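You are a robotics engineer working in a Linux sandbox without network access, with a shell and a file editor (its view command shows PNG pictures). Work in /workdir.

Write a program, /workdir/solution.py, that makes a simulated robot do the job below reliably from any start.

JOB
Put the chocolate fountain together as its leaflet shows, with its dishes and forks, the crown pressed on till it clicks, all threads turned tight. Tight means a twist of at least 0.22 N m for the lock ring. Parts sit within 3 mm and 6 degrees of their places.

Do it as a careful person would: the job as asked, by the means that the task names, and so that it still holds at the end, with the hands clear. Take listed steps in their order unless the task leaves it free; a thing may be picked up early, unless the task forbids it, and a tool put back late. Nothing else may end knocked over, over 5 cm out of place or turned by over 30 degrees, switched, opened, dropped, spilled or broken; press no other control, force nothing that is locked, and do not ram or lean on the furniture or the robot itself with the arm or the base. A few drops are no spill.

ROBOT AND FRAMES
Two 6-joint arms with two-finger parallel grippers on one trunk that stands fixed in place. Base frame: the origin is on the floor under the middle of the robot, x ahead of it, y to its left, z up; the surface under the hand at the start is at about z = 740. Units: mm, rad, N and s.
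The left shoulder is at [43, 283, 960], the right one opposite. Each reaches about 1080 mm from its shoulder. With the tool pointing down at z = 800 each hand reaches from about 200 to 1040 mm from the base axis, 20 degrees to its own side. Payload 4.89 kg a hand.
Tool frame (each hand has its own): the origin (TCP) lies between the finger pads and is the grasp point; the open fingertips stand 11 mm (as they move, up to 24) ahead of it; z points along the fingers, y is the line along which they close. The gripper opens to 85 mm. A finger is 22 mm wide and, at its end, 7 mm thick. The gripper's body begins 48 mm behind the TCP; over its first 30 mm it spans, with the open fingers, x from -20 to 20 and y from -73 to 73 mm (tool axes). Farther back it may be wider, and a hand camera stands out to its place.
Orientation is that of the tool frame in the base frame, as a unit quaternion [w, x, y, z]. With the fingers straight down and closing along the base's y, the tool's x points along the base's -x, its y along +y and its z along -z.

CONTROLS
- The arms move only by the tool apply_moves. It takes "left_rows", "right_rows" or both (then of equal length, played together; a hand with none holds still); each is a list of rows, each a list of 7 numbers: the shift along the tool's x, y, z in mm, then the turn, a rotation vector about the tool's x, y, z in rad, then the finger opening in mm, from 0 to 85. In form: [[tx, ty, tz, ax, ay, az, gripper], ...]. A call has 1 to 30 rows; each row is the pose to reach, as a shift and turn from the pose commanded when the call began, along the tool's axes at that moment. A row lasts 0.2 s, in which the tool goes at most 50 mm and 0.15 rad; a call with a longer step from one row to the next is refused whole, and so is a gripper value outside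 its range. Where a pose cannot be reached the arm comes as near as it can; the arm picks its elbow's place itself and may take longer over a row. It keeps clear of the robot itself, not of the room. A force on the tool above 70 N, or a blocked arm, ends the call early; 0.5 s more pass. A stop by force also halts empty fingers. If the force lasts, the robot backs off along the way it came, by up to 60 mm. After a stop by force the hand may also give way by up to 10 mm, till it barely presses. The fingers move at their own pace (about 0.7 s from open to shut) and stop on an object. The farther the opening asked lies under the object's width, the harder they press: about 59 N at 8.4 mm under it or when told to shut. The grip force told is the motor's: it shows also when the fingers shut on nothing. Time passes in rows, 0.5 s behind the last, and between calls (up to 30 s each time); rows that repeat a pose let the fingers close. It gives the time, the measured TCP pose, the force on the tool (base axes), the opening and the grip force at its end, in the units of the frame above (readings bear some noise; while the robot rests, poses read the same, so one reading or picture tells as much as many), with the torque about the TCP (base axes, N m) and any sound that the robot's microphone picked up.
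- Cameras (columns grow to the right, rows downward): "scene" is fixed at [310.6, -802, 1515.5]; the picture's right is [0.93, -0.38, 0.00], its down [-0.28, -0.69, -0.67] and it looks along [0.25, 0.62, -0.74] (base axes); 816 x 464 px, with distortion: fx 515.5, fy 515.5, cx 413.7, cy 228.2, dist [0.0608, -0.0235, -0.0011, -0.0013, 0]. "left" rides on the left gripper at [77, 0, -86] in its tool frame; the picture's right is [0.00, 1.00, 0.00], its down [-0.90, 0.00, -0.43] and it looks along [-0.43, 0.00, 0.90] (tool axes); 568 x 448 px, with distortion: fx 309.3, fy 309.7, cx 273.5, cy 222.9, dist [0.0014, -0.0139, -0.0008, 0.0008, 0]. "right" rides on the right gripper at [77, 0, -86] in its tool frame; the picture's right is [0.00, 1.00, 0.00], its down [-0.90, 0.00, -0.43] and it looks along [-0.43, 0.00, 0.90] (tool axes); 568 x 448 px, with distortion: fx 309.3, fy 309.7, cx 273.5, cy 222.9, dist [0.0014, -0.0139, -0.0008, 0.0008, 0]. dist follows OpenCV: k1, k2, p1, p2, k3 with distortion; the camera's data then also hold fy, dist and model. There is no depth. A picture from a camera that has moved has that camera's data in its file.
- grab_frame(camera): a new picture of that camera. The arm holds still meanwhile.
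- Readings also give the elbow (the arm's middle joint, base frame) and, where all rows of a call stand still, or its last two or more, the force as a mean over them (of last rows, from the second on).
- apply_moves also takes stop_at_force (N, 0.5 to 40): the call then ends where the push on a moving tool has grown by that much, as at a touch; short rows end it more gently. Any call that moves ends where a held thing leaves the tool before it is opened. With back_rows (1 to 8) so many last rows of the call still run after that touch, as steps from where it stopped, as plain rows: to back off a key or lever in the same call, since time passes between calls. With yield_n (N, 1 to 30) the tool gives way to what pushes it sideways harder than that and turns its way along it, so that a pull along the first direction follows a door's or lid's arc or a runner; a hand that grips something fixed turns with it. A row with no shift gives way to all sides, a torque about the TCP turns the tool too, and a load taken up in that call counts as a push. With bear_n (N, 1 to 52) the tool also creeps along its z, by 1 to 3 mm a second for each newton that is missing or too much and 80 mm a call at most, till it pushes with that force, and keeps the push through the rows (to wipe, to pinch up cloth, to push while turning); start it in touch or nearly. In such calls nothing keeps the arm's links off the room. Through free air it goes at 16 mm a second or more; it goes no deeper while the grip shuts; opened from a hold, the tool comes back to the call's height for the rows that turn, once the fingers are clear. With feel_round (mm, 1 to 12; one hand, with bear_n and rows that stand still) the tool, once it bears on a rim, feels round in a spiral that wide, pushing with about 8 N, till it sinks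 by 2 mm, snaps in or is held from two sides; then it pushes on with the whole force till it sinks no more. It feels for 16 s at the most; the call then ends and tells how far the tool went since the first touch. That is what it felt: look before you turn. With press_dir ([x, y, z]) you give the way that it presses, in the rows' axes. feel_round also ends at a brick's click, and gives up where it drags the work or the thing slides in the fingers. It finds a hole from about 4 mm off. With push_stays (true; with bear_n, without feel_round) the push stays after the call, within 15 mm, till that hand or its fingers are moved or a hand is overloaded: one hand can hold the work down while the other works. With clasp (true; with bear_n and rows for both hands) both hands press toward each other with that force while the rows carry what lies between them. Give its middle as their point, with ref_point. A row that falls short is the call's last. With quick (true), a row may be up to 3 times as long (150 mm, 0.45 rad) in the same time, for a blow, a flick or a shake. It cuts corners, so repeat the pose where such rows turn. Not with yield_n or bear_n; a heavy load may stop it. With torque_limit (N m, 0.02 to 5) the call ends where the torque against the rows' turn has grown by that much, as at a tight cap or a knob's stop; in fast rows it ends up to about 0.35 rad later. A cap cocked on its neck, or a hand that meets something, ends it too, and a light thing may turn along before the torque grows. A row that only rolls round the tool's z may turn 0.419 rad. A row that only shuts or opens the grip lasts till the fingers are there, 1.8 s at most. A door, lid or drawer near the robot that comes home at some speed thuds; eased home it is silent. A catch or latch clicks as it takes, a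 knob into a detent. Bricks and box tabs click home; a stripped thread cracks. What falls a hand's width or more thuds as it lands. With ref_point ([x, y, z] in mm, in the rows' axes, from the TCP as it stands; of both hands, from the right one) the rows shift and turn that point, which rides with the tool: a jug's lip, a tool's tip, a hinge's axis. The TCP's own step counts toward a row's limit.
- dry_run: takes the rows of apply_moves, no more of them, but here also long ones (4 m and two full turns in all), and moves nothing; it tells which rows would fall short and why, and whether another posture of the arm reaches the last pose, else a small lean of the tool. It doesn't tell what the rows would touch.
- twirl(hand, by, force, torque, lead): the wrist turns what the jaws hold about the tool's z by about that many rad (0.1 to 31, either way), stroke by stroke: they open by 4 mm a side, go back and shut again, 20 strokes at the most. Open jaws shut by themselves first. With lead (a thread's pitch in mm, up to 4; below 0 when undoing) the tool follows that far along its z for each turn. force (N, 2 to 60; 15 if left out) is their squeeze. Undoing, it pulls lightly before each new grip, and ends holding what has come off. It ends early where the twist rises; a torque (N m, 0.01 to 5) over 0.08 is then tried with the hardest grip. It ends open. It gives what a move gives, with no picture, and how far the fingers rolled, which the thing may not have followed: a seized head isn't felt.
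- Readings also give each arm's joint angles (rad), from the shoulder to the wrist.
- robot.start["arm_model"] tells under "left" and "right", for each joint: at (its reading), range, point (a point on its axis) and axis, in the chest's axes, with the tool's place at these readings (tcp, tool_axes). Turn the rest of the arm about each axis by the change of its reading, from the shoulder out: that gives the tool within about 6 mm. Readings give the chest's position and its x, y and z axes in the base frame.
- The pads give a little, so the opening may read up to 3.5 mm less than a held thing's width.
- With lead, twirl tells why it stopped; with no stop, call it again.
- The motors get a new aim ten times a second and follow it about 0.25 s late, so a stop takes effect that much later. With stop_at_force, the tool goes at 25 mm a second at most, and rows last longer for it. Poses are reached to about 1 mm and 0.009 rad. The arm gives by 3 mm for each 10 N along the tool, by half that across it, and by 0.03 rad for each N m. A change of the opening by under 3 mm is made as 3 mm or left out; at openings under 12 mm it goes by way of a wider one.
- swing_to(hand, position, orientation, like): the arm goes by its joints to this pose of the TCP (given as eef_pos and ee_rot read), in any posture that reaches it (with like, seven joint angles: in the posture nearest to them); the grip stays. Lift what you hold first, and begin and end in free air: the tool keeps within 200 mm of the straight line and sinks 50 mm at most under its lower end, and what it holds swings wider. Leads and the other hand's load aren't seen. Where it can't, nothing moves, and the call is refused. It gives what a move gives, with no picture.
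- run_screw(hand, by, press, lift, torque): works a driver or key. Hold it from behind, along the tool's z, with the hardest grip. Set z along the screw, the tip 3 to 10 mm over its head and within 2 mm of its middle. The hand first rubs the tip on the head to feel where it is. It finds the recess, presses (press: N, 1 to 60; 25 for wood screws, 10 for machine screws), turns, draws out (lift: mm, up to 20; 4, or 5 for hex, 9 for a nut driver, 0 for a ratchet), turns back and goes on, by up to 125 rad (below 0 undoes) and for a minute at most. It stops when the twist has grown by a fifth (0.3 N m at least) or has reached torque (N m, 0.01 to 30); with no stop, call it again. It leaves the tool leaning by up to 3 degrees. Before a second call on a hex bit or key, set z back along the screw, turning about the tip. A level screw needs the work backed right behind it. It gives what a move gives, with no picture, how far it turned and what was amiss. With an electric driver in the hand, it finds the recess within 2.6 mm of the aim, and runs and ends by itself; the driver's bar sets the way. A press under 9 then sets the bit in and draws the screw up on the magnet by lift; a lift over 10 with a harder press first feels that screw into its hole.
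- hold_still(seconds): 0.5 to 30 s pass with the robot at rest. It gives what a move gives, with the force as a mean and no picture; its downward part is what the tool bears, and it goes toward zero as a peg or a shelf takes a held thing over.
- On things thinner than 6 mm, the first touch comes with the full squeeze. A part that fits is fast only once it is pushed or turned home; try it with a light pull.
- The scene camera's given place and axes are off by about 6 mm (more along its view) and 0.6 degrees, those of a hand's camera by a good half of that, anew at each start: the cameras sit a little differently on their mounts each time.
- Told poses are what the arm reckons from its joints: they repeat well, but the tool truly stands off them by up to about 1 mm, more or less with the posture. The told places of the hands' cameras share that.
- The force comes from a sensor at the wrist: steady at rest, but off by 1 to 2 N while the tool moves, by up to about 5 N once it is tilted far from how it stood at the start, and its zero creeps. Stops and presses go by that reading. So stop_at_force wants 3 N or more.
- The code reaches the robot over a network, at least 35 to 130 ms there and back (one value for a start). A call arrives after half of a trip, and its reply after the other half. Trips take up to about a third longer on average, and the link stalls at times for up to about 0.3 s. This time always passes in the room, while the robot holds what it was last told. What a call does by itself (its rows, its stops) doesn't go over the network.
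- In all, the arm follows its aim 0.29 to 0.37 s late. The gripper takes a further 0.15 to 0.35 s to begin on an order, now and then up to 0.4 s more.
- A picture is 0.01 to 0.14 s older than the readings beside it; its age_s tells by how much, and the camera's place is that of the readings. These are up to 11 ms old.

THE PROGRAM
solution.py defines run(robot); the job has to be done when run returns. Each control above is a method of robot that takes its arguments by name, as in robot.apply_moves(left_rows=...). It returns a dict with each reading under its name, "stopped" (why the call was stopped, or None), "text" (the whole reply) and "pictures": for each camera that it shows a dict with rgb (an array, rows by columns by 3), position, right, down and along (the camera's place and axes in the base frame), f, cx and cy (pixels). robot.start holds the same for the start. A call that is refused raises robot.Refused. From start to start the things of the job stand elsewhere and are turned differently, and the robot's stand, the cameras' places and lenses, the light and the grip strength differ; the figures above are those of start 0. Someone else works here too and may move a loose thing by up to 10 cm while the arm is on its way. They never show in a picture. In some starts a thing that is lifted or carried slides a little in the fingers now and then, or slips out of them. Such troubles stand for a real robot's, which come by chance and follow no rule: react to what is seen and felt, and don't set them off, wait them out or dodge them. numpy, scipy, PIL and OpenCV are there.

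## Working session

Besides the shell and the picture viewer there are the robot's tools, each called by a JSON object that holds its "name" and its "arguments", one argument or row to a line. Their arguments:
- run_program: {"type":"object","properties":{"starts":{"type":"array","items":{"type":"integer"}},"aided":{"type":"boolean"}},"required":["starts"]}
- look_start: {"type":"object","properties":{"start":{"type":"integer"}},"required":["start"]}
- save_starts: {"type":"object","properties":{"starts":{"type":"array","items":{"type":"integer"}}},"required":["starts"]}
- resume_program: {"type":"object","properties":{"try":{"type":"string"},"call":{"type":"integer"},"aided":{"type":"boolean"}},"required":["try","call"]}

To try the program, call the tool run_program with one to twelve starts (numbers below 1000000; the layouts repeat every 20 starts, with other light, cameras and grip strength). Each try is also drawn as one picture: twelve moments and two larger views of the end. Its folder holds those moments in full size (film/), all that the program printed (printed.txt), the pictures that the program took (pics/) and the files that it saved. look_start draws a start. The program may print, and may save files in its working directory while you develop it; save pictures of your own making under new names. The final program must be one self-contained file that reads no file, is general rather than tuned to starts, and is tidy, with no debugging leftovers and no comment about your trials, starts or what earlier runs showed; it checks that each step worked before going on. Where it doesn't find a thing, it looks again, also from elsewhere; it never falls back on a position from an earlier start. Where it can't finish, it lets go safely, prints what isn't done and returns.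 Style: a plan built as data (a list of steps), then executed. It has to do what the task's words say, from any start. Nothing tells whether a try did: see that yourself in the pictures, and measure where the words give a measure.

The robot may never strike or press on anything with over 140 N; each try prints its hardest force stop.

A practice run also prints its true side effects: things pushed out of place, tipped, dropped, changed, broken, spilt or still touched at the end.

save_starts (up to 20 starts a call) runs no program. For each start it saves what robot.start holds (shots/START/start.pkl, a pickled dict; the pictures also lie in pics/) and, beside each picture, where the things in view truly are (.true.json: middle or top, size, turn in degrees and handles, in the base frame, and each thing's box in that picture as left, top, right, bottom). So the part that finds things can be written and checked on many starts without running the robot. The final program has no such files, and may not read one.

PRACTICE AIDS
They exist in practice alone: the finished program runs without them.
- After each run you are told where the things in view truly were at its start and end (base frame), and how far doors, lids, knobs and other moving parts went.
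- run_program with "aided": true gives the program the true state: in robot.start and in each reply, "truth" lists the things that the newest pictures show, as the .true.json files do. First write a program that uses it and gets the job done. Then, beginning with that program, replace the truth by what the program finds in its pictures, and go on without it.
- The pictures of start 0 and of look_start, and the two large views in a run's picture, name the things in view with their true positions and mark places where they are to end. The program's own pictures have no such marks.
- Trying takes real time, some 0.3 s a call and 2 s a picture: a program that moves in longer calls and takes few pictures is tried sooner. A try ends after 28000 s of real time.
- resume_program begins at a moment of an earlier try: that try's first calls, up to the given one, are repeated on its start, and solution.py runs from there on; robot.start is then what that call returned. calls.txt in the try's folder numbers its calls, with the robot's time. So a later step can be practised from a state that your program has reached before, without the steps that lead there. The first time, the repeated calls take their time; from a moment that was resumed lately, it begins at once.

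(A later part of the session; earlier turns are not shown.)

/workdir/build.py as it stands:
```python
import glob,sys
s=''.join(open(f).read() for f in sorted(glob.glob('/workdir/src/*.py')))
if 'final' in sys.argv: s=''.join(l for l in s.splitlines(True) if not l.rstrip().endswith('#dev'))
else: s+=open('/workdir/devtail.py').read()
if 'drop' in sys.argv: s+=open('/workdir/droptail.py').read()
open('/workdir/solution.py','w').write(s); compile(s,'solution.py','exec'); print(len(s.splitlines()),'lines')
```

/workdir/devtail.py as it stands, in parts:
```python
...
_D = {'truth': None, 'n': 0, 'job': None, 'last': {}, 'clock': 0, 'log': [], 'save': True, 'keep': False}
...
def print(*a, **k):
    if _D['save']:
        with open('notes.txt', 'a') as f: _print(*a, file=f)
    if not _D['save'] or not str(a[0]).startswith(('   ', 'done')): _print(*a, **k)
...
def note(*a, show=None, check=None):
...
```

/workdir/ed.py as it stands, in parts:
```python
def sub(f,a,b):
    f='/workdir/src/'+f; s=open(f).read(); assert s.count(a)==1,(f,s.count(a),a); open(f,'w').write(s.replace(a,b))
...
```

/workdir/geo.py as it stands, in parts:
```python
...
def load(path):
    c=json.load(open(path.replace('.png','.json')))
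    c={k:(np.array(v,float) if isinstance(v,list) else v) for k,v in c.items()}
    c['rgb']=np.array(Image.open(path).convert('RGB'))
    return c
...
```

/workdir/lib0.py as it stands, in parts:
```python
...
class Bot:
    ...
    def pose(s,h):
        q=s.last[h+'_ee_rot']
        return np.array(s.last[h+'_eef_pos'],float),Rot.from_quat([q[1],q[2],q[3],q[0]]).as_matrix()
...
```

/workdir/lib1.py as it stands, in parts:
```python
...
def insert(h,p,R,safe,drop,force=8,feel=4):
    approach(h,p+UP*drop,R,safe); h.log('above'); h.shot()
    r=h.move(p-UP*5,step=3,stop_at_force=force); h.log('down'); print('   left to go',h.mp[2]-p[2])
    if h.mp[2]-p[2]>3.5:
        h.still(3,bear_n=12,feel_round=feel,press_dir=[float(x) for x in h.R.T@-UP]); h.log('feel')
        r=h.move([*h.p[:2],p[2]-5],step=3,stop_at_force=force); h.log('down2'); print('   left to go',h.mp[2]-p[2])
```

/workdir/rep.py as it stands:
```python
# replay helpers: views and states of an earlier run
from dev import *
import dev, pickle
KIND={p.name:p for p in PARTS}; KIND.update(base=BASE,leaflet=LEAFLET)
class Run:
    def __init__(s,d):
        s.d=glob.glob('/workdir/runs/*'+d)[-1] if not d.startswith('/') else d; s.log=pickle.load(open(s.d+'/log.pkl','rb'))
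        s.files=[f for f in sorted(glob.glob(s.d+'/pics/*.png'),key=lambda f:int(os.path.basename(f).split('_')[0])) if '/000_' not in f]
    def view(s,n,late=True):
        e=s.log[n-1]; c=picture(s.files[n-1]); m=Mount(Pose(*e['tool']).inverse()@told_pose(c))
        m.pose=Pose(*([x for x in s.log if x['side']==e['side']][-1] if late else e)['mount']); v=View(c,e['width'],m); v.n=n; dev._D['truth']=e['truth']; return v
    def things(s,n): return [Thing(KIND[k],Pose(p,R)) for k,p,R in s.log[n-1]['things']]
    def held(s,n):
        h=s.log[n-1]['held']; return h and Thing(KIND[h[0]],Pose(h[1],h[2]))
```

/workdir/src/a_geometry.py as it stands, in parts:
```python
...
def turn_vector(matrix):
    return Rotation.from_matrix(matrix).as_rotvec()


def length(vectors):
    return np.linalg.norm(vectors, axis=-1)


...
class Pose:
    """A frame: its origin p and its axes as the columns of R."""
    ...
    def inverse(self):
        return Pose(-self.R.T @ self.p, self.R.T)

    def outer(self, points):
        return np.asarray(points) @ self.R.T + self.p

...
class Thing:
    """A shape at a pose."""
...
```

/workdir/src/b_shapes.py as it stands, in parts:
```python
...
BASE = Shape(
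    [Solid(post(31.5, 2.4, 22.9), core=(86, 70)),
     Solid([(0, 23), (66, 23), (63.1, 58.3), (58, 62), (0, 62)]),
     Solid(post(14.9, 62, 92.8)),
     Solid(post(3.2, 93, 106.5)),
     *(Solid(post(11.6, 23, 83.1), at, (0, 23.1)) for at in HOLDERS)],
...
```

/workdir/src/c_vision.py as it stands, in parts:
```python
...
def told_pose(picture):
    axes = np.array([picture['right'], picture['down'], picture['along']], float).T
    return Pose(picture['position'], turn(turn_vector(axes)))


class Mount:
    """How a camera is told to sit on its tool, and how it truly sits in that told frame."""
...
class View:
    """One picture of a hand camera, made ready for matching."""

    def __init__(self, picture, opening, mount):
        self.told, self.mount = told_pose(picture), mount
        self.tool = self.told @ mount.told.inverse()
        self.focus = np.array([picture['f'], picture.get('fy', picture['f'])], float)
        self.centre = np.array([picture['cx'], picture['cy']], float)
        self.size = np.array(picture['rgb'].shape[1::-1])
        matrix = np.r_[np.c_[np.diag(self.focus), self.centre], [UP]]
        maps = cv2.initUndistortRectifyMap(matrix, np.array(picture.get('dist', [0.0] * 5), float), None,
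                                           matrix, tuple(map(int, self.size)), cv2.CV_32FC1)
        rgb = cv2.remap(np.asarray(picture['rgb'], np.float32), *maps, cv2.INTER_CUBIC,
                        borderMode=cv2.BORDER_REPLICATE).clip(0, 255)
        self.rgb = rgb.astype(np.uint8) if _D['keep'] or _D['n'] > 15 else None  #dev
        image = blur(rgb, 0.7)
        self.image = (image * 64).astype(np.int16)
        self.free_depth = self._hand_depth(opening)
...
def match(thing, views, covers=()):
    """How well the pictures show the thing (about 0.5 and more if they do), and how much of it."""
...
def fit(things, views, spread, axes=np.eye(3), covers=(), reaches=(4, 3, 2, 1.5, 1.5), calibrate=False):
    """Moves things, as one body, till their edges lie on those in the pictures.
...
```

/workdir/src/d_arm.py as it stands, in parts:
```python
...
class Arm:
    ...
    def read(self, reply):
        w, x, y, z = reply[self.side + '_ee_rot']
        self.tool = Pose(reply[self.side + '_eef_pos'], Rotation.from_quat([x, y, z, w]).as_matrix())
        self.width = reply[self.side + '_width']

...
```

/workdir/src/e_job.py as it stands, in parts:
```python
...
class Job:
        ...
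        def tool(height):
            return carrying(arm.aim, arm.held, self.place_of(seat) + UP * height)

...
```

{"name": "run_program", "arguments": {
  "starts": [384,387,353,312],
  "aided": true
}}

```text
start 384: the program ran to its end; ended at 376 s after 179 calls; force stops 0; side effects: none; picture: runs/043_start384/film.png
truly, at the start (base frame, mm): fountain base middle [594.0, 63.0, 794.0], turned -177.0 degrees; dip dish middle [473.0, -414.0, 757.0], turned 176.0 degrees; dip dish middle [759.0, -300.0, 757.0], turned -96.0 degrees; steel basin middle [534.0, 308.0, 756.0], turned -5.0 degrees; plastic auger middle [802.0, 170.0, 797.0], turned -85.0 degrees; steel tower middle [880.0, 262.0, 806.0], turned -176.0 degrees; large tier middle [767.0, 319.0, 757.0], turned -107.0 degrees; medium tier middle [759.0, -188.0, 756.0], turned -76.0 degrees; small tier middle [608.0, -320.0, 755.0], turned -165.0 degrees; dipping fork middle [523.0, -127.0, 746.0], turned 173.0 degrees; dipping fork middle [574.0, -177.0, 746.0], turned 172.0 degrees; dipping fork middle [629.0, -177.0, 746.0], turned 175.0 degrees; dipping fork middle [673.0, -184.0, 746.0], turned -178.0 degrees; lock ring middle [805.0, -376.0, 747.0], turned -1.0 degrees; fountain crown middle [951.0, -291.0, 752.0], turned -168.0 degrees; short red candle middle [596.0, 466.0, 771.0], turned -90.0 degrees
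truly, at the end (base frame, mm): fountain base middle [594.0, 63.0, 794.0], turned -177.0 degrees; dip dish middle [473.0, -414.0, 757.0], turned 176.0 degrees; dip dish middle [759.0, -300.0, 757.0], turned -96.0 degrees; steel basin middle [534.0, 308.0, 756.0], turned -5.0 degrees; plastic auger middle [802.0, 170.0, 797.0], turned -85.0 degrees; steel tower middle [880.0, 262.0, 806.0], turned -176.0 degrees; large tier middle [767.0, 319.0, 757.0], turned -107.0 degrees; medium tier middle [759.0, -188.0, 756.0], turned -76.0 degrees; small tier middle [608.0, -320.0, 755.0], turned -165.0 degrees; dipping fork middle [523.0, -127.0, 746.0], turned 173.0 degrees; dipping fork middle [574.0, -177.0, 746.0], turned 172.0 degrees; dipping fork middle [629.0, -177.0, 746.0], turned 175.0 degrees; dipping fork middle [673.0, -184.0, 746.0], turned -178.0 degrees; lock ring middle [805.0, -376.0, 747.0], turned -1.0 degrees; fountain crown middle [951.0, -291.0, 752.0], turned -168.0 degrees; candle cup middle [528.0, 497.0, 753.0], turned 0.0 degrees

start 387: the program ran to its end; ended at 358 s after 175 calls; force stops 0; side effects: none; picture: runs/043_start387/film.png
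truly, at the start (base frame, mm): fountain base middle [723.0, -35.0, 794.0], turned -93.0 degrees; dip dish middle [692.0, -452.0, 757.0], turned -11.0 degrees; dip dish middle [543.0, -184.0, 757.0], turned 56.0 degrees; steel basin middle [638.0, 198.0, 756.0], turned 14.0 degrees; plastic auger middle [897.0, 105.0, 797.0], turned -64.0 degrees; steel tower middle [1078.0, 97.0, 806.0], turned -23.0 degrees; large tier middle [841.0, 217.0, 757.0], turned -71.0 degrees; medium tier middle [910.0, -456.0, 756.0], turned -69.0 degrees; small tier middle [874.0, -327.0, 755.0], turned -166.0 degrees; dipping fork middle [628.0, -255.0, 746.0], turned 180.0 degrees; dipping fork middle [673.0, -292.0, 746.0], turned -173.0 degrees; dipping fork middle [735.0, -281.0, 746.0], turned -176.0 degrees; dipping fork middle [791.0, -249.0, 746.0], turned 179.0 degrees; lock ring middle [795.0, -515.0, 747.0], turned 103.0 degrees; fountain crown middle [565.0, -439.0, 752.0], turned -58.0 degrees; candle cup middle [628.0, 333.0, 753.0], turned 0.0 degrees
truly, at the end (base frame, mm): fountain base middle [723.0, -35.0, 794.0], turned -93.0 degrees; dip dish middle [692.0, -452.0, 757.0], turned -11.0 degrees; dip dish middle [543.0, -184.0, 757.0], turned 56.0 degrees; steel basin middle [638.0, 198.0, 756.0], turned 14.0 degrees; plastic auger middle [897.0, 105.0, 797.0], turned -64.0 degrees; steel tower middle [1078.0, 97.0, 806.0], turned -23.0 degrees; large tier middle [841.0, 217.0, 757.0], turned -71.0 degrees; medium tier middle [910.0, -456.0, 756.0], turned -69.0 degrees; small tier middle [874.0, -327.0, 755.0], turned -166.0 degrees; dipping fork middle [628.0, -255.0, 746.0], turned 180.0 degrees; dipping fork middle [673.0, -292.0, 746.0], turned -173.0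 degrees; dipping fork middle [735.0, -281.0, 746.0], turned -176.0 degrees; dipping fork middle [791.0, -249.0, 746.0], turned 179.0 degrees; lock ring middle [795.0, -515.0, 747.0], turned 103.0 degrees; fountain crown middle [565.0, -439.0, 752.0], turned -58.0 degrees; fountain leaflet middle [1040.0, -166.0, 873.0], turned -90.0 degrees

start 353: the program ran to its end; ended at 379 s after 177 calls; force stops 0; side effects: none; picture: runs/043_start353/film.png
truly, at the start (base frame, mm): fountain base middle [484.0, 77.0, 794.0], turned -16.0 degrees; dip dish middle [740.0, 13.0, 757.0], turned -174.0 degrees; dip dish middle [482.0, -369.0, 757.0], turned -72.0 degrees; steel basin middle [547.0, 313.0, 756.0], turned -89.0 degrees; plastic auger middle [678.0, 272.0, 797.0], turned -66.0 degrees; steel tower middle [671.0, 337.0, 806.0], turned -17.0 degrees; large tier middle [884.0, 292.0, 757.0], turned -7.0 degrees; medium tier middle [718.0, -179.0, 756.0], turned -177.0 degrees; small tier middle [719.0, -424.0, 755.0], turned -100.0 degrees; dipping fork middle [415.0, -153.0, 746.0], turned -173.0 degrees; dipping fork middle [539.0, -197.0, 746.0], turned -180.0 degrees; dipping fork middle [576.0, -161.0, 746.0], turned -173.0 degrees; dipping fork middle [620.0, -169.0, 746.0], turned -174.0 degrees; lock ring middle [616.0, -285.0, 747.0], turned -155.0 degrees; fountain crown middle [767.0, -319.0, 752.0], turned -26.0 degrees; short red candle middle [546.0, 466.0, 771.0], turned -90.0 degrees
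truly, at the end (base frame, mm): fountain base middle [484.0, 77.0, 794.0], turned -16.0 degrees; dip dish middle [740.0, 13.0, 757.0], turned -174.0 degrees; dip dish middle [482.0, -369.0, 757.0], turned -72.0 degrees; steel basin middle [547.0, 313.0, 756.0], turned -89.0 degrees; plastic auger middle [678.0, 272.0, 797.0], turned -66.0 degrees; steel tower middle [671.0, 337.0, 806.0], turned -17.0 degrees; large tier middle [884.0, 292.0, 757.0], turned -7.0 degrees; medium tier middle [718.0, -179.0, 756.0], turned -177.0 degrees; small tier middle [719.0, -424.0, 755.0], turned -100.0 degrees; dipping fork middle [415.0, -153.0, 746.0], turned -173.0 degrees; dipping fork middle [539.0, -197.0, 746.0], turned -180.0 degrees; dipping fork middle [576.0, -161.0, 746.0], turned -173.0 degrees; dipping fork middle [620.0, -169.0, 746.0], turned -174.0 degrees; lock ring middle [616.0, -285.0, 747.0], turned -155.0 degrees; fountain crown middle [767.0, -319.0, 752.0], turned -26.0 degrees; short red candle middle [546.0, 512.0, 771.0], turned -90.0 degrees

start 312: the program ran to its end; ended at 382 s after 179 calls; force stops 0; side effects: none; picture: runs/043_start312/film.png
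truly, at the start (base frame, mm): fountain base middle [688.0, 32.0, 794.0], turned -80.0 degrees; dip dish middle [634.0, -479.0, 757.0], turned 97.0 degrees; dip dish middle [701.0, -393.0, 757.0], turned 25.0 degrees; steel basin middle [720.0, 272.0, 756.0], turned -89.0 degrees; plastic auger middle [856.0, 191.0, 797.0], turned -87.0 degrees; steel tower middle [844.0, 254.0, 806.0], turned -106.0 degrees; large tier middle [964.0, 271.0, 757.0], turned -21.0 degrees; medium tier middle [812.0, -413.0, 756.0], turned -16.0 degrees; small tier middle [876.0, -8.0, 755.0], turned 78.0 degrees; dipping fork middle [627.0, -250.0, 746.0], turned 172.0 degrees; dipping fork middle [669.0, -244.0, 746.0], turned -179.0 degrees; dipping fork middle [845.0, -141.0, 746.0], turned 175.0 degrees; dipping fork middle [731.0, -232.0, 746.0], turned 165.0 degrees; lock ring middle [557.0, -157.0, 747.0], turned -129.0 degrees; fountain crown middle [972.0, -367.0, 752.0], turned -158.0 degrees; candle cup middle [628.0, 383.0, 753.0], turned 0.0 degrees
truly, at the end (base frame, mm): fountain base middle [688.0, 32.0, 794.0], turned -80.0 degrees; dip dish middle [634.0, -479.0, 757.0], turned 97.0 degrees; dip dish middle [701.0, -393.0, 757.0], turned 25.0 degrees; steel basin middle [720.0, 272.0, 756.0], turned -89.0 degrees; plastic auger middle [856.0, 191.0, 797.0], turned -87.0 degrees; steel tower middle [844.0, 254.0, 806.0], turned -106.0 degrees; large tier middle [964.0, 271.0, 757.0], turned -21.0 degrees; medium tier middle [812.0, -413.0, 756.0], turned -16.0 degrees; small tier middle [876.0, -8.0, 755.0], turned 78.0 degrees; dipping fork middle [627.0, -250.0, 746.0], turned 172.0 degrees; dipping fork middle [669.0, -244.0, 746.0], turned -179.0 degrees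; dipping fork middle [845.0, -141.0, 746.0], turned 175.0 degrees; dipping fork middle [731.0, -232.0, 746.0], turned 165.0 degrees; lock ring middle [557.0, -157.0, 747.0], turned -129.0 degrees; fountain crown middle [972.0, -367.0, 752.0], turned -158.0 degrees; candle cup middle [628.0, 383.0, 753.0], turned 0.0 degrees
```

```bash
cd /workdir && cp tmp/solution_final_036.py solution.py; sed -n 1,140p src/a_geometry.py
```

```text
"""Puts the chocolate fountain together as its leaflet shows.

The parts are found by matching models of their edges to the pictures of the hand cameras, which
are first calibrated on the fountain's base. Grasps and paths are chosen by reach and clearance.
The job itself is the list PLAN at the end of the file. Units: mm, rad, N.
"""
import copy
import itertools
from dataclasses import dataclass

import cv2
import numpy as np
from scipy.spatial import cKDTree
from scipy.spatial.transform import Rotation

TABLE = 740.0
UP = np.array([0.0, 0.0, 1.0])
FAR = 40.0  # distances are only told apart up to this


# ---------------------------------------------------------------- geometry

def turn(vector):
    return Rotation.from_rotvec(vector).as_matrix()


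def turn_vector(matrix):
    return Rotation.from_matrix(matrix).as_rotvec()


def length(vectors):
    return np.linalg.norm(vectors, axis=-1)


def unit(vectors):
    return vectors / (length(vectors)[..., None] + 1e-12)


def wrap(angle):
    return (angle + np.pi) % (2 * np.pi) - np.pi


def attitude(yaw, pitch=0.0, roll=0.0):
    """Tool axes with the fingers down, then leant toward the heading yaw by pitch."""
    return turn(UP * yaw) @ turn([roll, -pitch, 0]) @ np.diag([-1.0, 1.0, -1.0])


class Pose:
    """A frame: its origin p and its axes as the columns of R."""

    def __init__(self, p=(0, 0, 0), R=None):
        self.p = np.array(p, float)
        self.R = np.eye(3) if R is None else R

    def __matmul__(self, other):
        return Pose(self.outer(other.p), self.R @ other.R)

    def __add__(self, shift):
        return Pose(self.p + shift, self.R)

    def __sub__(self, shift):
        return Pose(self.p - shift, self.R)

    @property
    def axis(self):
        return self.R[:, 2]

    @property
    def lean(self):
        return np.arccos(np.clip(self.R[2, 2], -1, 1))

    @property
    def heading(self):
        return np.arctan2(self.R[1, 2], self.R[0, 2])

    def inverse(self):
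        return Pose(-self.R.T @ self.p, self.R.T)

    def outer(self, points):
        return np.asarray(points) @ self.R.T + self.p

    def inner(self, points):
        return (np.asarray(points) - self.p) @ self.R


def outline(radius, core=(0, 0), spacing=3.0):
    """Points round a rounded rectangle (a circle if core is nil), with their outward normals."""
    count = int(np.ceil(max(radius, 5) * np.pi / 2 / spacing))
    angles = (np.arange(4 * count) + 0.5) * np.pi / 2 / count
    normals = [np.c_[np.cos(angles), np.sin(angles)]]
    centres = [np.sign(normals[0]) * core]
    for across, side in itertools.product((0, 1), (-1, 1)):
        count = int(2 * core[1 - across] / spacing)
        normal, along = np.eye(2)[across] * side, np.eye(2)[1 - across]
        steps = ((np.arange(count) + 0.5) * 2 / max(count, 1) - 1)[:, None]
        normals.append(np.tile(normal, (count, 1)))
        centres.append((normal + along * steps) * core)
    return np.vstack(centres) + radius * np.vstack(normals), np.vstack(normals)


def rim(radius, z, at=(0, 0), core=(0, 0), spacing=3.0):
    """A level edge, as rows of point and tangent."""
    points, normals = outline(radius, core, spacing)
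    ones = np.ones(len(points))
    return np.c_[points + at, z * ones, -normals[:, 1], normals[:, 0], 0 * ones]


def line(start, end, spacing=3.0):
    """A straight edge, as rows of point and tangent."""
    start, span = np.array(start, float), np.subtract(end, start, dtype=float)
    count = int(np.ceil(length(span) / spacing))
    points = start + span * (np.arange(count)[:, None] + 0.5) / count
    return np.c_[points, np.tile(unit(span), (count, 1))]


class Solid:
    """An anticlockwise profile [(r, z), ...] swept round the z axis or round a rectangle."""

    CELL = 0.25

    def __init__(self, profile, at=(0, 0), core=(0, 0)):
        self.at, self.core = np.array(at, float), np.array(core, float)
        self.starts = np.array(profile, float)
        self.spans = np.roll(self.starts, -1, 0) - self.starts
        self.normals = unit(self.spans[:, ::-1] * [1, -1])
        self.low = self.starts[:, 1].min() - FAR
        self.table = self._distance_table()
        self.edges, self.faces = self._mesh()

    def _surface(self):
        """Indices of the profile's sides, less the one that lies on the axis."""
        return np.flatnonzero((self.starts[:, 0] > 0) | (self.spans[:, 0] != 0))

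    def _distance_table(self):
        r_end, z_end = self.starts.max(0) + FAR
        grid = np.stack(np.meshgrid(np.arange(0, r_end, self.CELL),
                                    np.arange(self.low, z_end, self.CELL), indexing='ij'), -1)
        distance, inside = np.full(grid.shape[:2], FAR), np.zeros(grid.shape[:2], bool)
        for i in self._surface():
            offset, span = grid - self.starts[i], self.spans[i]
```

```bash
cd /workdir && cat > tmp/frames.py <<'EOF'
import sys; sys.path.insert(0,'/workdir')
from rep import *
from multiprocessing import Pool
def reading(e):
    w,x,y,z=e['last'][1]; return Pose(e['last'][0],Rotation.from_quat([x,y,z,w]).as_matrix())
def one(a):
    d,side=a; r=Run(d); out=[]
    ns=[e['n'] for e in r.log if e['side']==side and e['n']>16]
    base0=r.things(len(r.log))[0]
    V=[r.view(n) for n in ns]; told=[v.told for v in V]
    D=np.array([r.log[n-1]['tool'][0]-reading(r.log[n-1]).p for n in ns])
    A=np.array([np.degrees(turn_vector(r.log[n-1]['tool'][1]@reading(r.log[n-1]).R.T)) for n in ns])
    # told camera less reading with the nominal mount
    N=np.array([t.p-(reading(r.log[n-1])@Pose([76.8,0,-85.5])).p for t,n in zip(told,ns)])
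    out.append(f'{d} {side} D mean {D.mean(0)} std {D.std(0)} | N mean {N.mean(0)} std {N.std(0)} | ang {A.mean(0)} {A.std(0)}')
    for k in (-1,-.5,0,.5,1,1.5):
        m=Mount(V[0].mount.told); m.pose=V[0].mount.pose
        for v,t,n in zip(V,told,N): v.mount=m; v.told=t-k*n
        b=Thing(BASE,base0.pose)
        fit([b],V,[8,8,3,0,0,.06],reaches=(4,3,2,1.5,1.5,1.5),calibrate=True)
        R=[]
        for v in V:
            c=Thing(BASE,b.pose); fit([c],[v],[3,3,3,0,0,0]); R.append(c.pose.p-b.pose.p)
        R=np.array(R)
        out.append(f'   k {k:4} match {match(b,V)[0]:.3f} base {b.pose.p} mount {m.pose.p} resid {R.std(0)} {np.sqrt((R**2).sum(1).mean()):.2f}')
    return '\n'.join(out)
with Pool(min(8,os.cpu_count())) as p:
    for o in p.map(one,[('043_start%d'%s,side) for s in (384,387,353,312) for side in ('left','right')]): print(o)
EOF
nproc; time python3 tmp/frames.py
```

```text
2
043_start384 left D mean [ 1.   0.6 -0. ] std [0.8 0.8 0.3] | N mean [ 1.   0.3 -0.4] std [0.2 0.3 0.2] | ang [ 0. -0.  0.] [0.1 0.  0. ]
   k   -1 match 0.611 base [595.   64.  737.8] mount [ 2.7 -1.5 -3.8] resid [0.2 0.3 0.2] 0.45
   k -0.5 match 0.618 base [594.5  63.8 738.3] mount [ 2.7 -1.6 -4.1] resid [0.2 0.2 0.2] 0.32
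   k    0 match 0.622 base [594.   63.7 738.8] mount [ 2.6 -1.6 -4.3] resid [0.1 0.1 0.1] 0.22
   k  0.5 match 0.622 base [593.6  63.5 739.3] mount [ 2.5 -1.7 -4.6] resid [0.1 0.1 0.1] 0.20
   k    1 match 0.619 base [593.1  63.4 739.8] mount [ 2.3 -1.7 -4.9] resid [0.2 0.2 0.2] 0.28
   k  1.5 match 0.611 base [592.6  63.2 740.3] mount [ 2.2 -1.7 -5.1] resid [0.2 0.3 0.2] 0.40
043_start384 right D mean [-0.2  0.1  0.1] std [0.2 0.2 0.2] | N mean [-0.2  0.1 -0.1] std [0.2 0.2 0.2] | ang [ 0. -0. -0.] [0.1 0.  0.1]
   k   -1 match 0.614 base [593.3  63.7 739.3] mount [-1.7 -0.1 -5. ] resid [0.3 0.3 0.3] 0.50
   k -0.5 match 0.622 base [593.4  63.7 739.7] mount [-1.7  0.1 -5.3] resid [0.2 0.2 0.2] 0.41
   k    0 match 0.627 base [593.5  63.7 740.1] mount [-1.7  0.3 -5.7] resid [0.2 0.2 0.2] 0.34
   k  0.5 match 0.629 base [593.6  63.6 740.5] mount [-1.7  0.6 -6. ] resid [0.2 0.2 0.2] 0.30
   k    1 match 0.628 base [593.6  63.6 740.8] mount [-1.8  0.9 -6.3] resid [0.2 0.1 0.2] 0.32
   k  1.5 match 0.623 base [593.7  63.6 741.2] mount [-1.8  1.2 -6.6] resid [0.2 0.2 0.3] 0.38
043_start387 left D mean [-0.1 -1.  -0. ] std [0.9 0.8 0.2] | N mean [-0.2 -0.8 -0.3] std [0.2 0.2 0.2] | ang [-0.1 -0.   0. ] [0.1 0.1 0. ]
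   k   -1 match 0.639 base [723.2 -36.6 739.9] mount [-0.2  0.8 -2.6] resid [0.3 0.3 0.3] 0.44
   k -0.5 match 0.649 base [723.3 -36.2 740.3] mount [-0.   1.  -2.9] resid [0.2 0.2 0.2] 0.33
   k    0 match 0.655 base [723.4 -35.7 740.7] mount [ 0.1  1.1 -3.2] resid [0.1 0.1 0.2] 0.25
   k  0.5 match 0.657 base [723.5 -35.3 741.2] mount [ 0.3  1.3 -3.5] resid [0.1 0.1 0.2] 0.24
   k    1 match 0.653 base [723.6 -34.9 741.6] mount [ 0.4  1.5 -3.8] resid [0.1 0.2 0.2] 0.31
   k  1.5 match 0.646 base [723.7 -34.4 742.1] mount [ 0.6  1.7 -4.1] resid [0.2 0.2 0.3] 0.42
043_start387 right D mean [ 0.1  0.1 -0. ] std [0.2 0.2 0.1] | N mean [0.1 0.1 0. ] std [0.3 0.2 0.1] | ang [-0.  0.  0.] [0.1 0.1 0. ]
   k   -1 match 0.645 base [723.8 -35.  739.6] mount [-2.5 -0.1  8.7] resid [0.2 0.2 0.3] 0.44
   k -0.5 match 0.651 base [723.7 -35.  739.9] mount [-2.6  0.1  8.4] resid [0.2 0.2 0.2] 0.36
   k    0 match 0.653 base [723.6 -35.1 740.3] mount [-2.7  0.3  8. ] resid [0.1 0.1 0.2] 0.30
   k  0.5 match 0.653 base [723.5 -35.2 740.6] mount [-2.8  0.5  7.7] resid [0.2 0.1 0.2] 0.30
   k    1 match 0.648 base [723.5 -35.2 741. ] mount [-3.   0.6  7.3] resid [0.2 0.1 0.2] 0.34
   k  1.5 match 0.642 base [723.4 -35.3 741.3] mount [-3.1  0.7  7. ] resid [0.3 0.2 0.3] 0.42
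043_start353 left D mean [-0.5  0.9 -0. ] std [0.8 0.8 0.3] | N mean [-0.3  0.9 -0.4] std [0.2 0.2 0.2] | ang [-0.   0.1  0. ] [0.1 0.1 0.1]
   k   -1 match 0.591 base [481.7  78.2 738.6] mount [ 1.2 -1.8 -0.3] resid [0.2 0.2 0.4] 0.52
   k -0.5 match 0.597 base [481.9  77.7 739.1] mount [ 1.  -1.7 -0.6] resid [0.2 0.2 0.4] 0.44
   k    0 match 0.602 base [482.1  77.3 739.6] mount [ 0.8 -1.7 -0.9] resid [0.2 0.1 0.3] 0.39
   k  0.5 match 0.602 base [482.3  76.8 740.1] mount [ 0.6 -1.6 -1.1] resid [0.1 0.1 0.3] 0.38
   k    1 match 0.600 base [482.4  76.3 740.5] mount [ 0.4 -1.5 -1.4] resid [0.2 0.2 0.3] 0.41
   k  1.5 match 0.596 base [482.6  75.8 741. ] mount [ 0.2 -1.3 -1.7] resid [0.2 0.2 0.3] 0.48
043_start353 right D mean [-0.3 -0.2 -0.1] std [0.4 0.4 0.2] | N mean [-0.1 -0.2 -0.2] std [0.2 0.3 0.1] | ang [-0.   0.1 -0. ] [0.1 0.1 0.1]
   k   -1 match 0.620 base [483.3  76.7 738.7] mount [-0.  -4.5  6.3] resid [0.3 0.2 0.3] 0.49
   k -0.5 match 0.629 base [483.3  76.8 739.2] mount [-0.1 -4.3  5.9] resid [0.2 0.2 0.3] 0.41
   k    0 match 0.634 base [483.4  76.9 739.7] mount [-0.1 -4.1  5.5] resid [0.2 0.1 0.3] 0.35
   k  0.5 match 0.636 base [483.4  77.  740.2] mount [-0.2 -3.9  5.1] resid [0.2 0.1 0.2] 0.33
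   k    1 match 0.633 base [483.4  77.1 740.7] mount [-0.4 -3.7  4.8] resid [0.2 0.2 0.2] 0.34
   k  1.5 match 0.628 base [483.5  77.2 741.1] mount [-0.5 -3.6  4.4] resid [0.2 0.2 0.2] 0.39
043_start312 left D mean [1.  0.4 0.2] std [0.5 0.7 0.3] | N mean [ 0.8  0.3 -0.2] std [0.2 0.2 0.1] | ang [-0.  -0.1 -0. ] [0.1 0.1 0. ]
   k   -1 match 0.645 base [689.6  32.5 739.4] mount [4.7 1.9 3.5] resid [0.3 0.3 0.2] 0.43
   k -0.5 match 0.648 base [689.2  32.3 739.7] mount [4.8 1.9 3.4] resid [0.2 0.2 0.2] 0.34
   k    0 match 0.651 base [688.8  32.2 740. ] mount [4.7 2.  3.2] resid [0.2 0.2 0.2] 0.28
   k  0.5 match 0.651 base [688.3  32.  740.3] mount [4.6 2.1 3. ] resid [0.2 0.2 0.2] 0.28
   k    1 match 0.649 base [687.9  31.9 740.6] mount [4.5 2.2 2.8] resid [0.2 0.2 0.2] 0.33
   k  1.5 match 0.645 base [687.5  31.7 741. ] mount [4.4 2.3 2.5] resid [0.2 0.2 0.3] 0.43
043_start312 right D mean [-0.   0.  -0.3] std [0.2 0.3 0.2] | N mean [-0.2  0.   0. ] std [0.2 0.2 0.2] | ang [-0.  -0.1 -0. ] [0.1 0.  0.1]
   k   -1 match 0.627 base [687.7  32.3 738.7] mount [-2.3  2.8 -3.4] resid [0.3 0.2 0.3] 0.45
   k -0.5 match 0.635 base [687.8  32.3 739.1] mount [-2.2  2.8 -3.8] resid [0.2 0.2 0.2] 0.35
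   k    0 match 0.640 base [687.8  32.3 739.5] mount [-2.   2.9 -4.2] resid [0.1 0.1 0.2] 0.27
   k  0.5 match 0.641 base [687.8  32.3 739.8] mount [-1.8  2.9 -4.5] resid [0.1 0.1 0.2] 0.25
   k    1 match 0.639 base [687.8  32.2 740.2] mount [-1.7  3.  -4.9] resid [0.2 0.1 0.2] 0.30
   k  1.5 match 0.633 base [687.9  32.2 740.5] mount [-1.5  3.1 -5.2] resid [0.2 0.2 0.3] 0.39
real	4m15.165s
user	7m21.883s
sys	0m1.279s
```

```bash
cd /workdir && cat > tmp/frames2.py <<'EOF'
import pickle,glob,numpy as np
from scipy.spatial.transform import Rotation as Ro
np.set_printoptions(precision=2,suppress=True,linewidth=200)
for d in sorted(glob.glob('runs/043*')):
    L=pickle.load(open(d+'/log.pkl','rb'))
    for side in('left','right'):
      for part in (0,1):
        E=[e for e in L if e['side']==side and (e['n']>16)==part]
        rd=[(np.array(e['last'][0]),Ro.from_quat(np.roll(e['last'][1],-1)).as_matrix()) for e in E]
        P=np.array([r[0]-e['aim'][0] for r,e in zip(rd,E)])
        A=np.degrees([Ro.from_matrix(r[1]@e['aim'][1].T).as_rotvec() for r,e in zip(rd,E)])
        B=np.degrees([Ro.from_matrix(e['tool'][1]@e['aim'][1].T).as_rotvec() for r,e in zip(rd,E)])
        print(d[-3:],side,part,'read-aim',P.mean(0),P.std(0),np.abs(P).max(),'ang',A.mean(0),A.std(0),'cam-aim ang',B.mean(0),B.std(0),np.abs(B).max().round(2))
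EOF
python3 tmp/frames2.py; grep -n "told\|View(\|\.mount" src/*.py devtail.py rep.py dev.py | grep -v "^src/c_vision.py:.*mounts"
```

```text
312 left 0 read-aim [ 0.11 -0.17 -0.1 ] [0.41 0.14 0.32] 0.7015138942795147 ang [-0.04  0.1   0.  ] [0.09 0.11 0.12] cam-aim ang [-0.05  0.03 -0.03] [0.08 0.07 0.11] 0.22
312 left 1 read-aim [ 0.15  0.01 -0.09] [0.24 0.23 0.27] 0.6859899343864981 ang [-0.01 -0.02  0.05] [0.11 0.12 0.12] cam-aim ang [-0.03 -0.08  0.01] [0.11 0.12 0.13] 0.34
312 right 0 read-aim [-0.28  0.08 -0.15] [0.29 0.26 0.27] 0.875 ang [-0.04  0.03  0.01] [0.12 0.09 0.1 ] cam-aim ang [-0.01 -0.01 -0.03] [0.11 0.07 0.07] 0.2
312 right 1 read-aim [ 0.01 -0.13 -0.06] [0.27 0.23 0.23] 0.5967472785013683 ang [ 0.01  0.02 -0.02] [0.12 0.12 0.15] cam-aim ang [-0.01 -0.03 -0.06] [0.12 0.12 0.15] 0.36
353 left 0 read-aim [ 0.21 -0.04 -0.14] [0.14 0.3  0.3 ] 0.5250000000149839 ang [ 0.06  0.03 -0.04] [0.18 0.11 0.1 ] cam-aim ang [-0.    0.05 -0.08] [0.17 0.1  0.06] 0.26
353 left 1 read-aim [ 0.16 -0.02 -0.07] [0.23 0.24 0.26] 0.7027353357565289 ang [ 0.02 -0.03  0.03] [0.12 0.1  0.15] cam-aim ang [-0.    0.06  0.03] [0.18 0.09 0.13] 0.37
353 right 0 read-aim [-0.09  0.03 -0.37] [0.23 0.24 0.21] 0.711111111087007 ang [-0.05 -0.   -0.08] [0.09 0.12 0.08] cam-aim ang [-0.01  0.03 -0.02] [0.11 0.1  0.06] 0.25
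353 right 1 read-aim [-0.03 -0.04 -0.03] [0.33 0.19 0.25] 0.6470310145967915 ang [-0.02  0.    0.05] [0.13 0.13 0.12] cam-aim ang [-0.03  0.1   0.04] [0.14 0.13 0.11] 0.4
384 left 0 read-aim [-0.16  0.08 -0.08] [0.32 0.33 0.25] 0.7714285714285687 ang [ 0.01  0.06 -0.03] [0.06 0.18 0.12] cam-aim ang [0.02 0.04 0.01] [0.07 0.11 0.08] 0.19
384 left 1 read-aim [0.04 0.06 0.14] [0.28 0.27 0.24] 0.6634882092197358 ang [-0.02 -0.04 -0.04] [0.12 0.13 0.09] cam-aim ang [ 0.03 -0.07 -0.01] [0.11 0.12 0.09] 0.35
384 right 0 read-aim [-0.15 -0.02 -0.29] [0.18 0.21 0.31] 0.9166666666665151 ang [-0.06  0.05 -0.01] [0.16 0.18 0.06] cam-aim ang [ 0.   -0.   -0.02] [0.13 0.14 0.06] 0.29
384 right 1 read-aim [ 0.02 -0.03 -0.11] [0.28 0.29 0.25] 0.8272450989297795 ang [ 0.01 -0.01  0.  ] [0.14 0.14 0.14] cam-aim ang [ 0.03 -0.03 -0.01] [0.12 0.13 0.12] 0.29
387 left 0 read-aim [-0.08  0.14 -0.41] [0.4  0.21 0.29] 0.7200000000000273 ang [0.02 0.05 0.  ] [0.15 0.17 0.05] cam-aim ang [ 0.01 -0.02  0.04] [0.11 0.14 0.03] 0.25
387 left 1 read-aim [-0.07 -0.03 -0.13] [0.26 0.25 0.24] 0.6402810445134719 ang [ 0.   -0.02 -0.02] [0.11 0.13 0.1 ] cam-aim ang [-0.06 -0.02  0.03] [0.14 0.12 0.09] 0.3
387 right 0 read-aim [-0.06 -0.09 -0.1 ] [0.34 0.31 0.29] 0.6399999999999864 ang [-0.02  0.03  0.01] [0.13 0.18 0.11] cam-aim ang [0.02 0.06 0.02] [0.1  0.14 0.09] 0.25
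387 right 1 read-aim [-0.17 -0.02  0.09] [0.31 0.14 0.23] 0.7760336033951489 ang [-0.01 -0.06  0.02] [0.12 0.12 0.12] cam-aim ang [-0.04 -0.04  0.02] [0.13 0.13 0.11] 0.32
src/a_geometry.py:18:FAR = 40.0  # distances are only told apart up to this
src/c_vision.py:37:def told_pose(picture):
src/c_vision.py:43:    """How a camera is told to sit on its tool, and how it truly sits in that told frame."""
src/c_vision.py:45:    def __init__(self, told):
src/c_vision.py:46:        self.told, self.pose = told, Pose()
src/c_vision.py:53:        self.told, self.mount = told_pose(picture), mount
src/c_vision.py:54:        self.tool = self.told @ mount.told.inverse()
src/c_vision.py:72:        return self.told @ self.mount.pose
src/d_arm.py:62:        self.mount = Mount(self.tool.inverse() @ told_pose(robot.start['pictures'][side]))
src/d_arm.py:131:        view = View(reply['pictures'][self.side], self.width, self.mount)
src/e_job.py:168:        note('calibrated', match(self.base, views), self.base.pose.p, arm.mount.pose.p)  #dev
src/e_job.py:170:            self.base, arm.mount.pose = None, Pose()
devtail.py:22:    _D['log'].append(dict(n=view.n, side=arm.side, tool=(arm.tool.p, arm.tool.R), width=arm.width, last=_D['last'].get(arm.side), aim=(arm.aim.p, arm.aim.R), mount=(arm.mount.pose.p, arm.mount.pose.R), truth=_D['truth'],
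devtail.py:27:        if t and len([u for u in _D['truth'] if u['name'] == t['name']]) == thing.shape.count and length(thing.middle - t['centre']) > 6 and not getattr(thing, 'told', 0):
devtail.py:28:            thing.told = 1; print('    TRUTH elsewhere', t['name'], t['centre'], t['tilt'], 'believed', thing.middle, 'pic', view.n, 'tool', arm.tool.p)
rep.py:10:        e=s.log[n-1]; c=picture(s.files[n-1]); m=Mount(Pose(*e['tool']).inverse()@told_pose(c))
rep.py:11:        m.pose=Pose(*([x for x in s.log if x['side']==e['side']][-1] if late else e)['mount']); v=View(c,e['width'],m); v.n=n; dev._D['truth']=e['truth']; return v
dev.py:14:    v=View(c,opening,mount); v.path=path; return v
```

```bash
cd /workdir && cp -r src tmp/src_036 && python3 - <<'EOF'
from ed import *
sub('c_vision.py','''    """One picture of a hand camera, made ready for matching."""

    def __init__(self, picture, opening, mount):
        self.told, self.mount = told_pose(picture), mount
        self.tool = self.told @ mount.told.inverse()
''','''    """One picture of a hand camera, made ready for matching.

    The camera is placed by the arm's reading of the TCP, so that pictures and moves share one frame.
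    """

    def __init__(self, picture, tcp, opening, mount):
        self.tool = Pose(tcp, told_pose(picture).R @ mount.told.R.T)
        self.told, self.mount = self.tool @ mount.told, mount
''')
sub('d_arm.py','''View(reply['pictures'][self.side], self.width, self.mount)
        note('TOOLDIFF', view.tool.p - self.tool.p) if length(view.tool.p - self.tool.p) > 1.2 else None  #dev
''','''View(reply['pictures'][self.side], self.tool.p, self.width, self.mount)
        lag = told_pose(reply['pictures'][self.side]).p - view.tool.outer([76.8, 0, -85.5]); self.lags = getattr(self, 'lags', []) + [lag]  #dev
        note('TOOLDIFF', lag - np.median(self.lags, 0)) if length(lag - np.median(self.lags, 0)) > 1 else None  #dev
''')
s=open('devtail.py').read()
s=s.replace("last=_D['last']","told=(arm.mount.told.p, arm.mount.told.R), last=_D['last']"); open('devtail.py','w').write(s)
s=open('rep.py').read()
s=s.replace("m=Mount(Pose(*e['tool']).inverse()@told_pose(c))","m=Mount(Pose(*e['told']) if 'told' in e else Pose(*e['tool']).inverse()@told_pose(c))").replace("View(c,e['width'],m)","View(c,e['tool'][0],e['width'],m)"); open('rep.py','w').write(s)
s=open('dev.py').read()
s=s.replace("View(c,opening,mount)","View(c,(told_pose(c)@mount.told.inverse()).p,opening,mount)"); open('dev.py','w').write(s)
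EOF
python3 build.py
```

```text
1905 lines
```

{"name": "run_program", "arguments": {
  "starts": [384,353,312],
  "aided": true
}}

```text
start 384: the program ran to its end; ended at 762 s after 263 calls; force stops 0; side effects: none; picture: runs/044_start384/film.png
truly, at the start (base frame, mm): fountain base middle [594.0, 63.0, 794.0], turned -177.0 degrees; dip dish middle [473.0, -414.0, 757.0], turned 176.0 degrees; dip dish middle [759.0, -300.0, 757.0], turned -96.0 degrees; steel basin middle [534.0, 308.0, 756.0], turned -5.0 degrees; plastic auger middle [802.0, 170.0, 797.0], turned -85.0 degrees; steel tower middle [880.0, 262.0, 806.0], turned -176.0 degrees; large tier middle [767.0, 319.0, 757.0], turned -107.0 degrees; medium tier middle [759.0, -188.0, 756.0], turned -76.0 degrees; small tier middle [608.0, -320.0, 755.0], turned -165.0 degrees; dipping fork middle [523.0, -127.0, 746.0], turned 173.0 degrees; dipping fork middle [574.0, -177.0, 746.0], turned 172.0 degrees; dipping fork middle [629.0, -177.0, 746.0], turned 175.0 degrees; dipping fork middle [673.0, -184.0, 746.0], turned -178.0 degrees; lock ring middle [805.0, -376.0, 747.0], turned -1.0 degrees; fountain crown middle [951.0, -291.0, 752.0], turned -168.0 degrees; short red candle middle [596.0, 466.0, 771.0], turned -90.0 degrees
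truly, at the end (base frame, mm): fountain base middle [594.0, 63.0, 794.0], turned -177.0 degrees; dip dish middle [507.0, 126.0, 773.0], turned 161.0 degrees; dip dish middle [673.0, 136.0, 773.0], turned -66.0 degrees; steel basin middle [594.0, 63.0, 818.0], turned 5.0 degrees; plastic auger middle [593.0, 63.0, 891.0], turned -86.0 degrees; steel tower middle [594.0, 64.0, 885.0], turned -175.0 degrees; large tier middle [594.0, 64.0, 858.0], turned -137.0 degrees; medium tier middle [593.0, 64.0, 889.0], turned -76.0 degrees; small tier middle [594.0, 64.0, 918.0], turned -165.0 degrees; dipping fork middle [689.0, 30.0, 834.0], turned -114.0 degrees; dipping fork middle [691.0, -12.0, 834.0], turned 36.0 degrees; dipping fork middle [502.0, 21.0, 834.0], turned -22.0 degrees; dipping fork middle [504.0, -22.0, 834.0], turned 0.0 degrees; lock ring middle [594.0, 63.0, 812.0], turned 15.0 degrees; fountain crown middle [594.0, 64.0, 953.0], turned -169.0 degrees

start 353: the program ran to its end; ended at 798 s after 273 calls; force stops 0; side effects: none; picture: runs/044_start353/film.png
truly, at the start (base frame, mm): fountain base middle [484.0, 77.0, 794.0], turned -16.0 degrees; dip dish middle [740.0, 13.0, 757.0], turned -174.0 degrees; dip dish middle [482.0, -369.0, 757.0], turned -72.0 degrees; steel basin middle [547.0, 313.0, 756.0], turned -89.0 degrees; plastic auger middle [678.0, 272.0, 797.0], turned -66.0 degrees; steel tower middle [671.0, 337.0, 806.0], turned -17.0 degrees; large tier middle [884.0, 292.0, 757.0], turned -7.0 degrees; medium tier middle [718.0, -179.0, 756.0], turned -177.0 degrees; small tier middle [719.0, -424.0, 755.0], turned -100.0 degrees; dipping fork middle [415.0, -153.0, 746.0], turned -173.0 degrees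; dipping fork middle [539.0, -197.0, 746.0], turned -180.0 degrees; dipping fork middle [576.0, -161.0, 746.0], turned -173.0 degrees; dipping fork middle [620.0, -169.0, 746.0], turned -174.0 degrees; lock ring middle [616.0, -285.0, 747.0], turned -155.0 degrees; fountain crown middle [767.0, -319.0, 752.0], turned -26.0 degrees; short red candle middle [546.0, 466.0, 771.0], turned -90.0 degrees
truly, at the end (base frame, mm): fountain base middle [483.0, 77.0, 794.0], turned -16.0 degrees; dip dish middle [544.0, -12.0, 773.0], turned -99.0 degrees; dip dish middle [384.0, 34.0, 773.0], turned -58.0 degrees; steel basin middle [483.0, 77.0, 818.0], turned -88.0 degrees; plastic auger middle [483.0, 77.0, 891.0], turned -66.0 degrees; steel tower middle [483.0, 77.0, 885.0], turned -17.0 degrees; large tier middle [483.0, 77.0, 858.0], turned -7.0 degrees; medium tier middle [484.0, 78.0, 889.0], turned -162.0 degrees; small tier middle [483.0, 78.0, 918.0], turned -100.0 degrees; dipping fork middle [403.0, 139.0, 834.0], turned 50.0 degrees; dipping fork middle [415.0, 180.0, 834.0], turned 44.0 degrees; dipping fork middle [584.0, 87.0, 834.0], turned 125.0 degrees; dipping fork middle [596.0, 127.0, 834.0], turned 95.0 degrees; lock ring middle [483.0, 77.0, 812.0], turned 164.0 degrees; fountain crown middle [483.0, 77.0, 953.0], turned -25.0 degrees
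  the dish is not where it was

start 312: the program ran to its end; ended at 1023 s after 319 calls; force stops 0; side effects: none; picture: runs/044_start312/film.png
truly, at the start (base frame, mm): fountain base middle [688.0, 32.0, 794.0], turned -80.0 degrees; dip dish middle [634.0, -479.0, 757.0], turned 97.0 degrees; dip dish middle [701.0, -393.0, 757.0], turned 25.0 degrees; steel basin middle [720.0, 272.0, 756.0], turned -89.0 degrees; plastic auger middle [856.0, 191.0, 797.0], turned -87.0 degrees; steel tower middle [844.0, 254.0, 806.0], turned -106.0 degrees; large tier middle [964.0, 271.0, 757.0], turned -21.0 degrees; medium tier middle [812.0, -413.0, 756.0], turned -16.0 degrees; small tier middle [876.0, -8.0, 755.0], turned 78.0 degrees; dipping fork middle [627.0, -250.0, 746.0], turned 172.0 degrees; dipping fork middle [669.0, -244.0, 746.0], turned -179.0 degrees; dipping fork middle [845.0, -141.0, 746.0], turned 175.0 degrees; dipping fork middle [731.0, -232.0, 746.0], turned 165.0 degrees; lock ring middle [557.0, -157.0, 747.0], turned -129.0 degrees; fountain crown middle [972.0, -367.0, 752.0], turned -158.0 degrees; candle cup middle [628.0, 383.0, 753.0], turned 0.0 degrees
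truly, at the end (base frame, mm): fountain base middle [688.0, 32.0, 794.0], turned -80.0 degrees; dip dish middle [635.0, -62.0, 773.0], turned 127.0 degrees; dip dish middle [606.0, 102.0, 773.0], turned 10.0 degrees; steel basin middle [687.0, 32.0, 818.0], turned -90.0 degrees; plastic auger middle [687.0, 32.0, 891.0], turned -87.0 degrees; steel tower middle [688.0, 32.0, 885.0], turned -150.0 degrees; large tier middle [688.0, 32.0, 858.0], turned -21.0 degrees; medium tier middle [689.0, 32.0, 889.0], turned 51.0 degrees; small tier middle [819.0, 9.0, 759.0], turned 76.0 degrees; dipping fork middle [627.0, -250.0, 746.0], turned 172.0 degrees; dipping fork middle [669.0, -244.0, 746.0], turned -179.0 degrees; dipping fork middle [845.0, -141.0, 746.0], turned 175.0 degrees; dipping fork middle [731.0, -232.0, 746.0], turned 165.0 degrees; lock ring middle [688.0, 32.0, 812.0], turned -139.0 degrees; fountain crown middle [972.0, -367.0, 752.0], turned -158.0 degrees
  the medium tier slipped out of the fingers
  the small tier slipped out of the fingers
  the small tier is not where it was
Stopped: the small tier is nowhere to be seen. Not done: small tier onto the tower; crown onto the tower; crown pressed till it clicks; fork 1 into its holder; fork 2 into its holder; fork 3 into its holder; fork 4 into its holder; all looked over
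```

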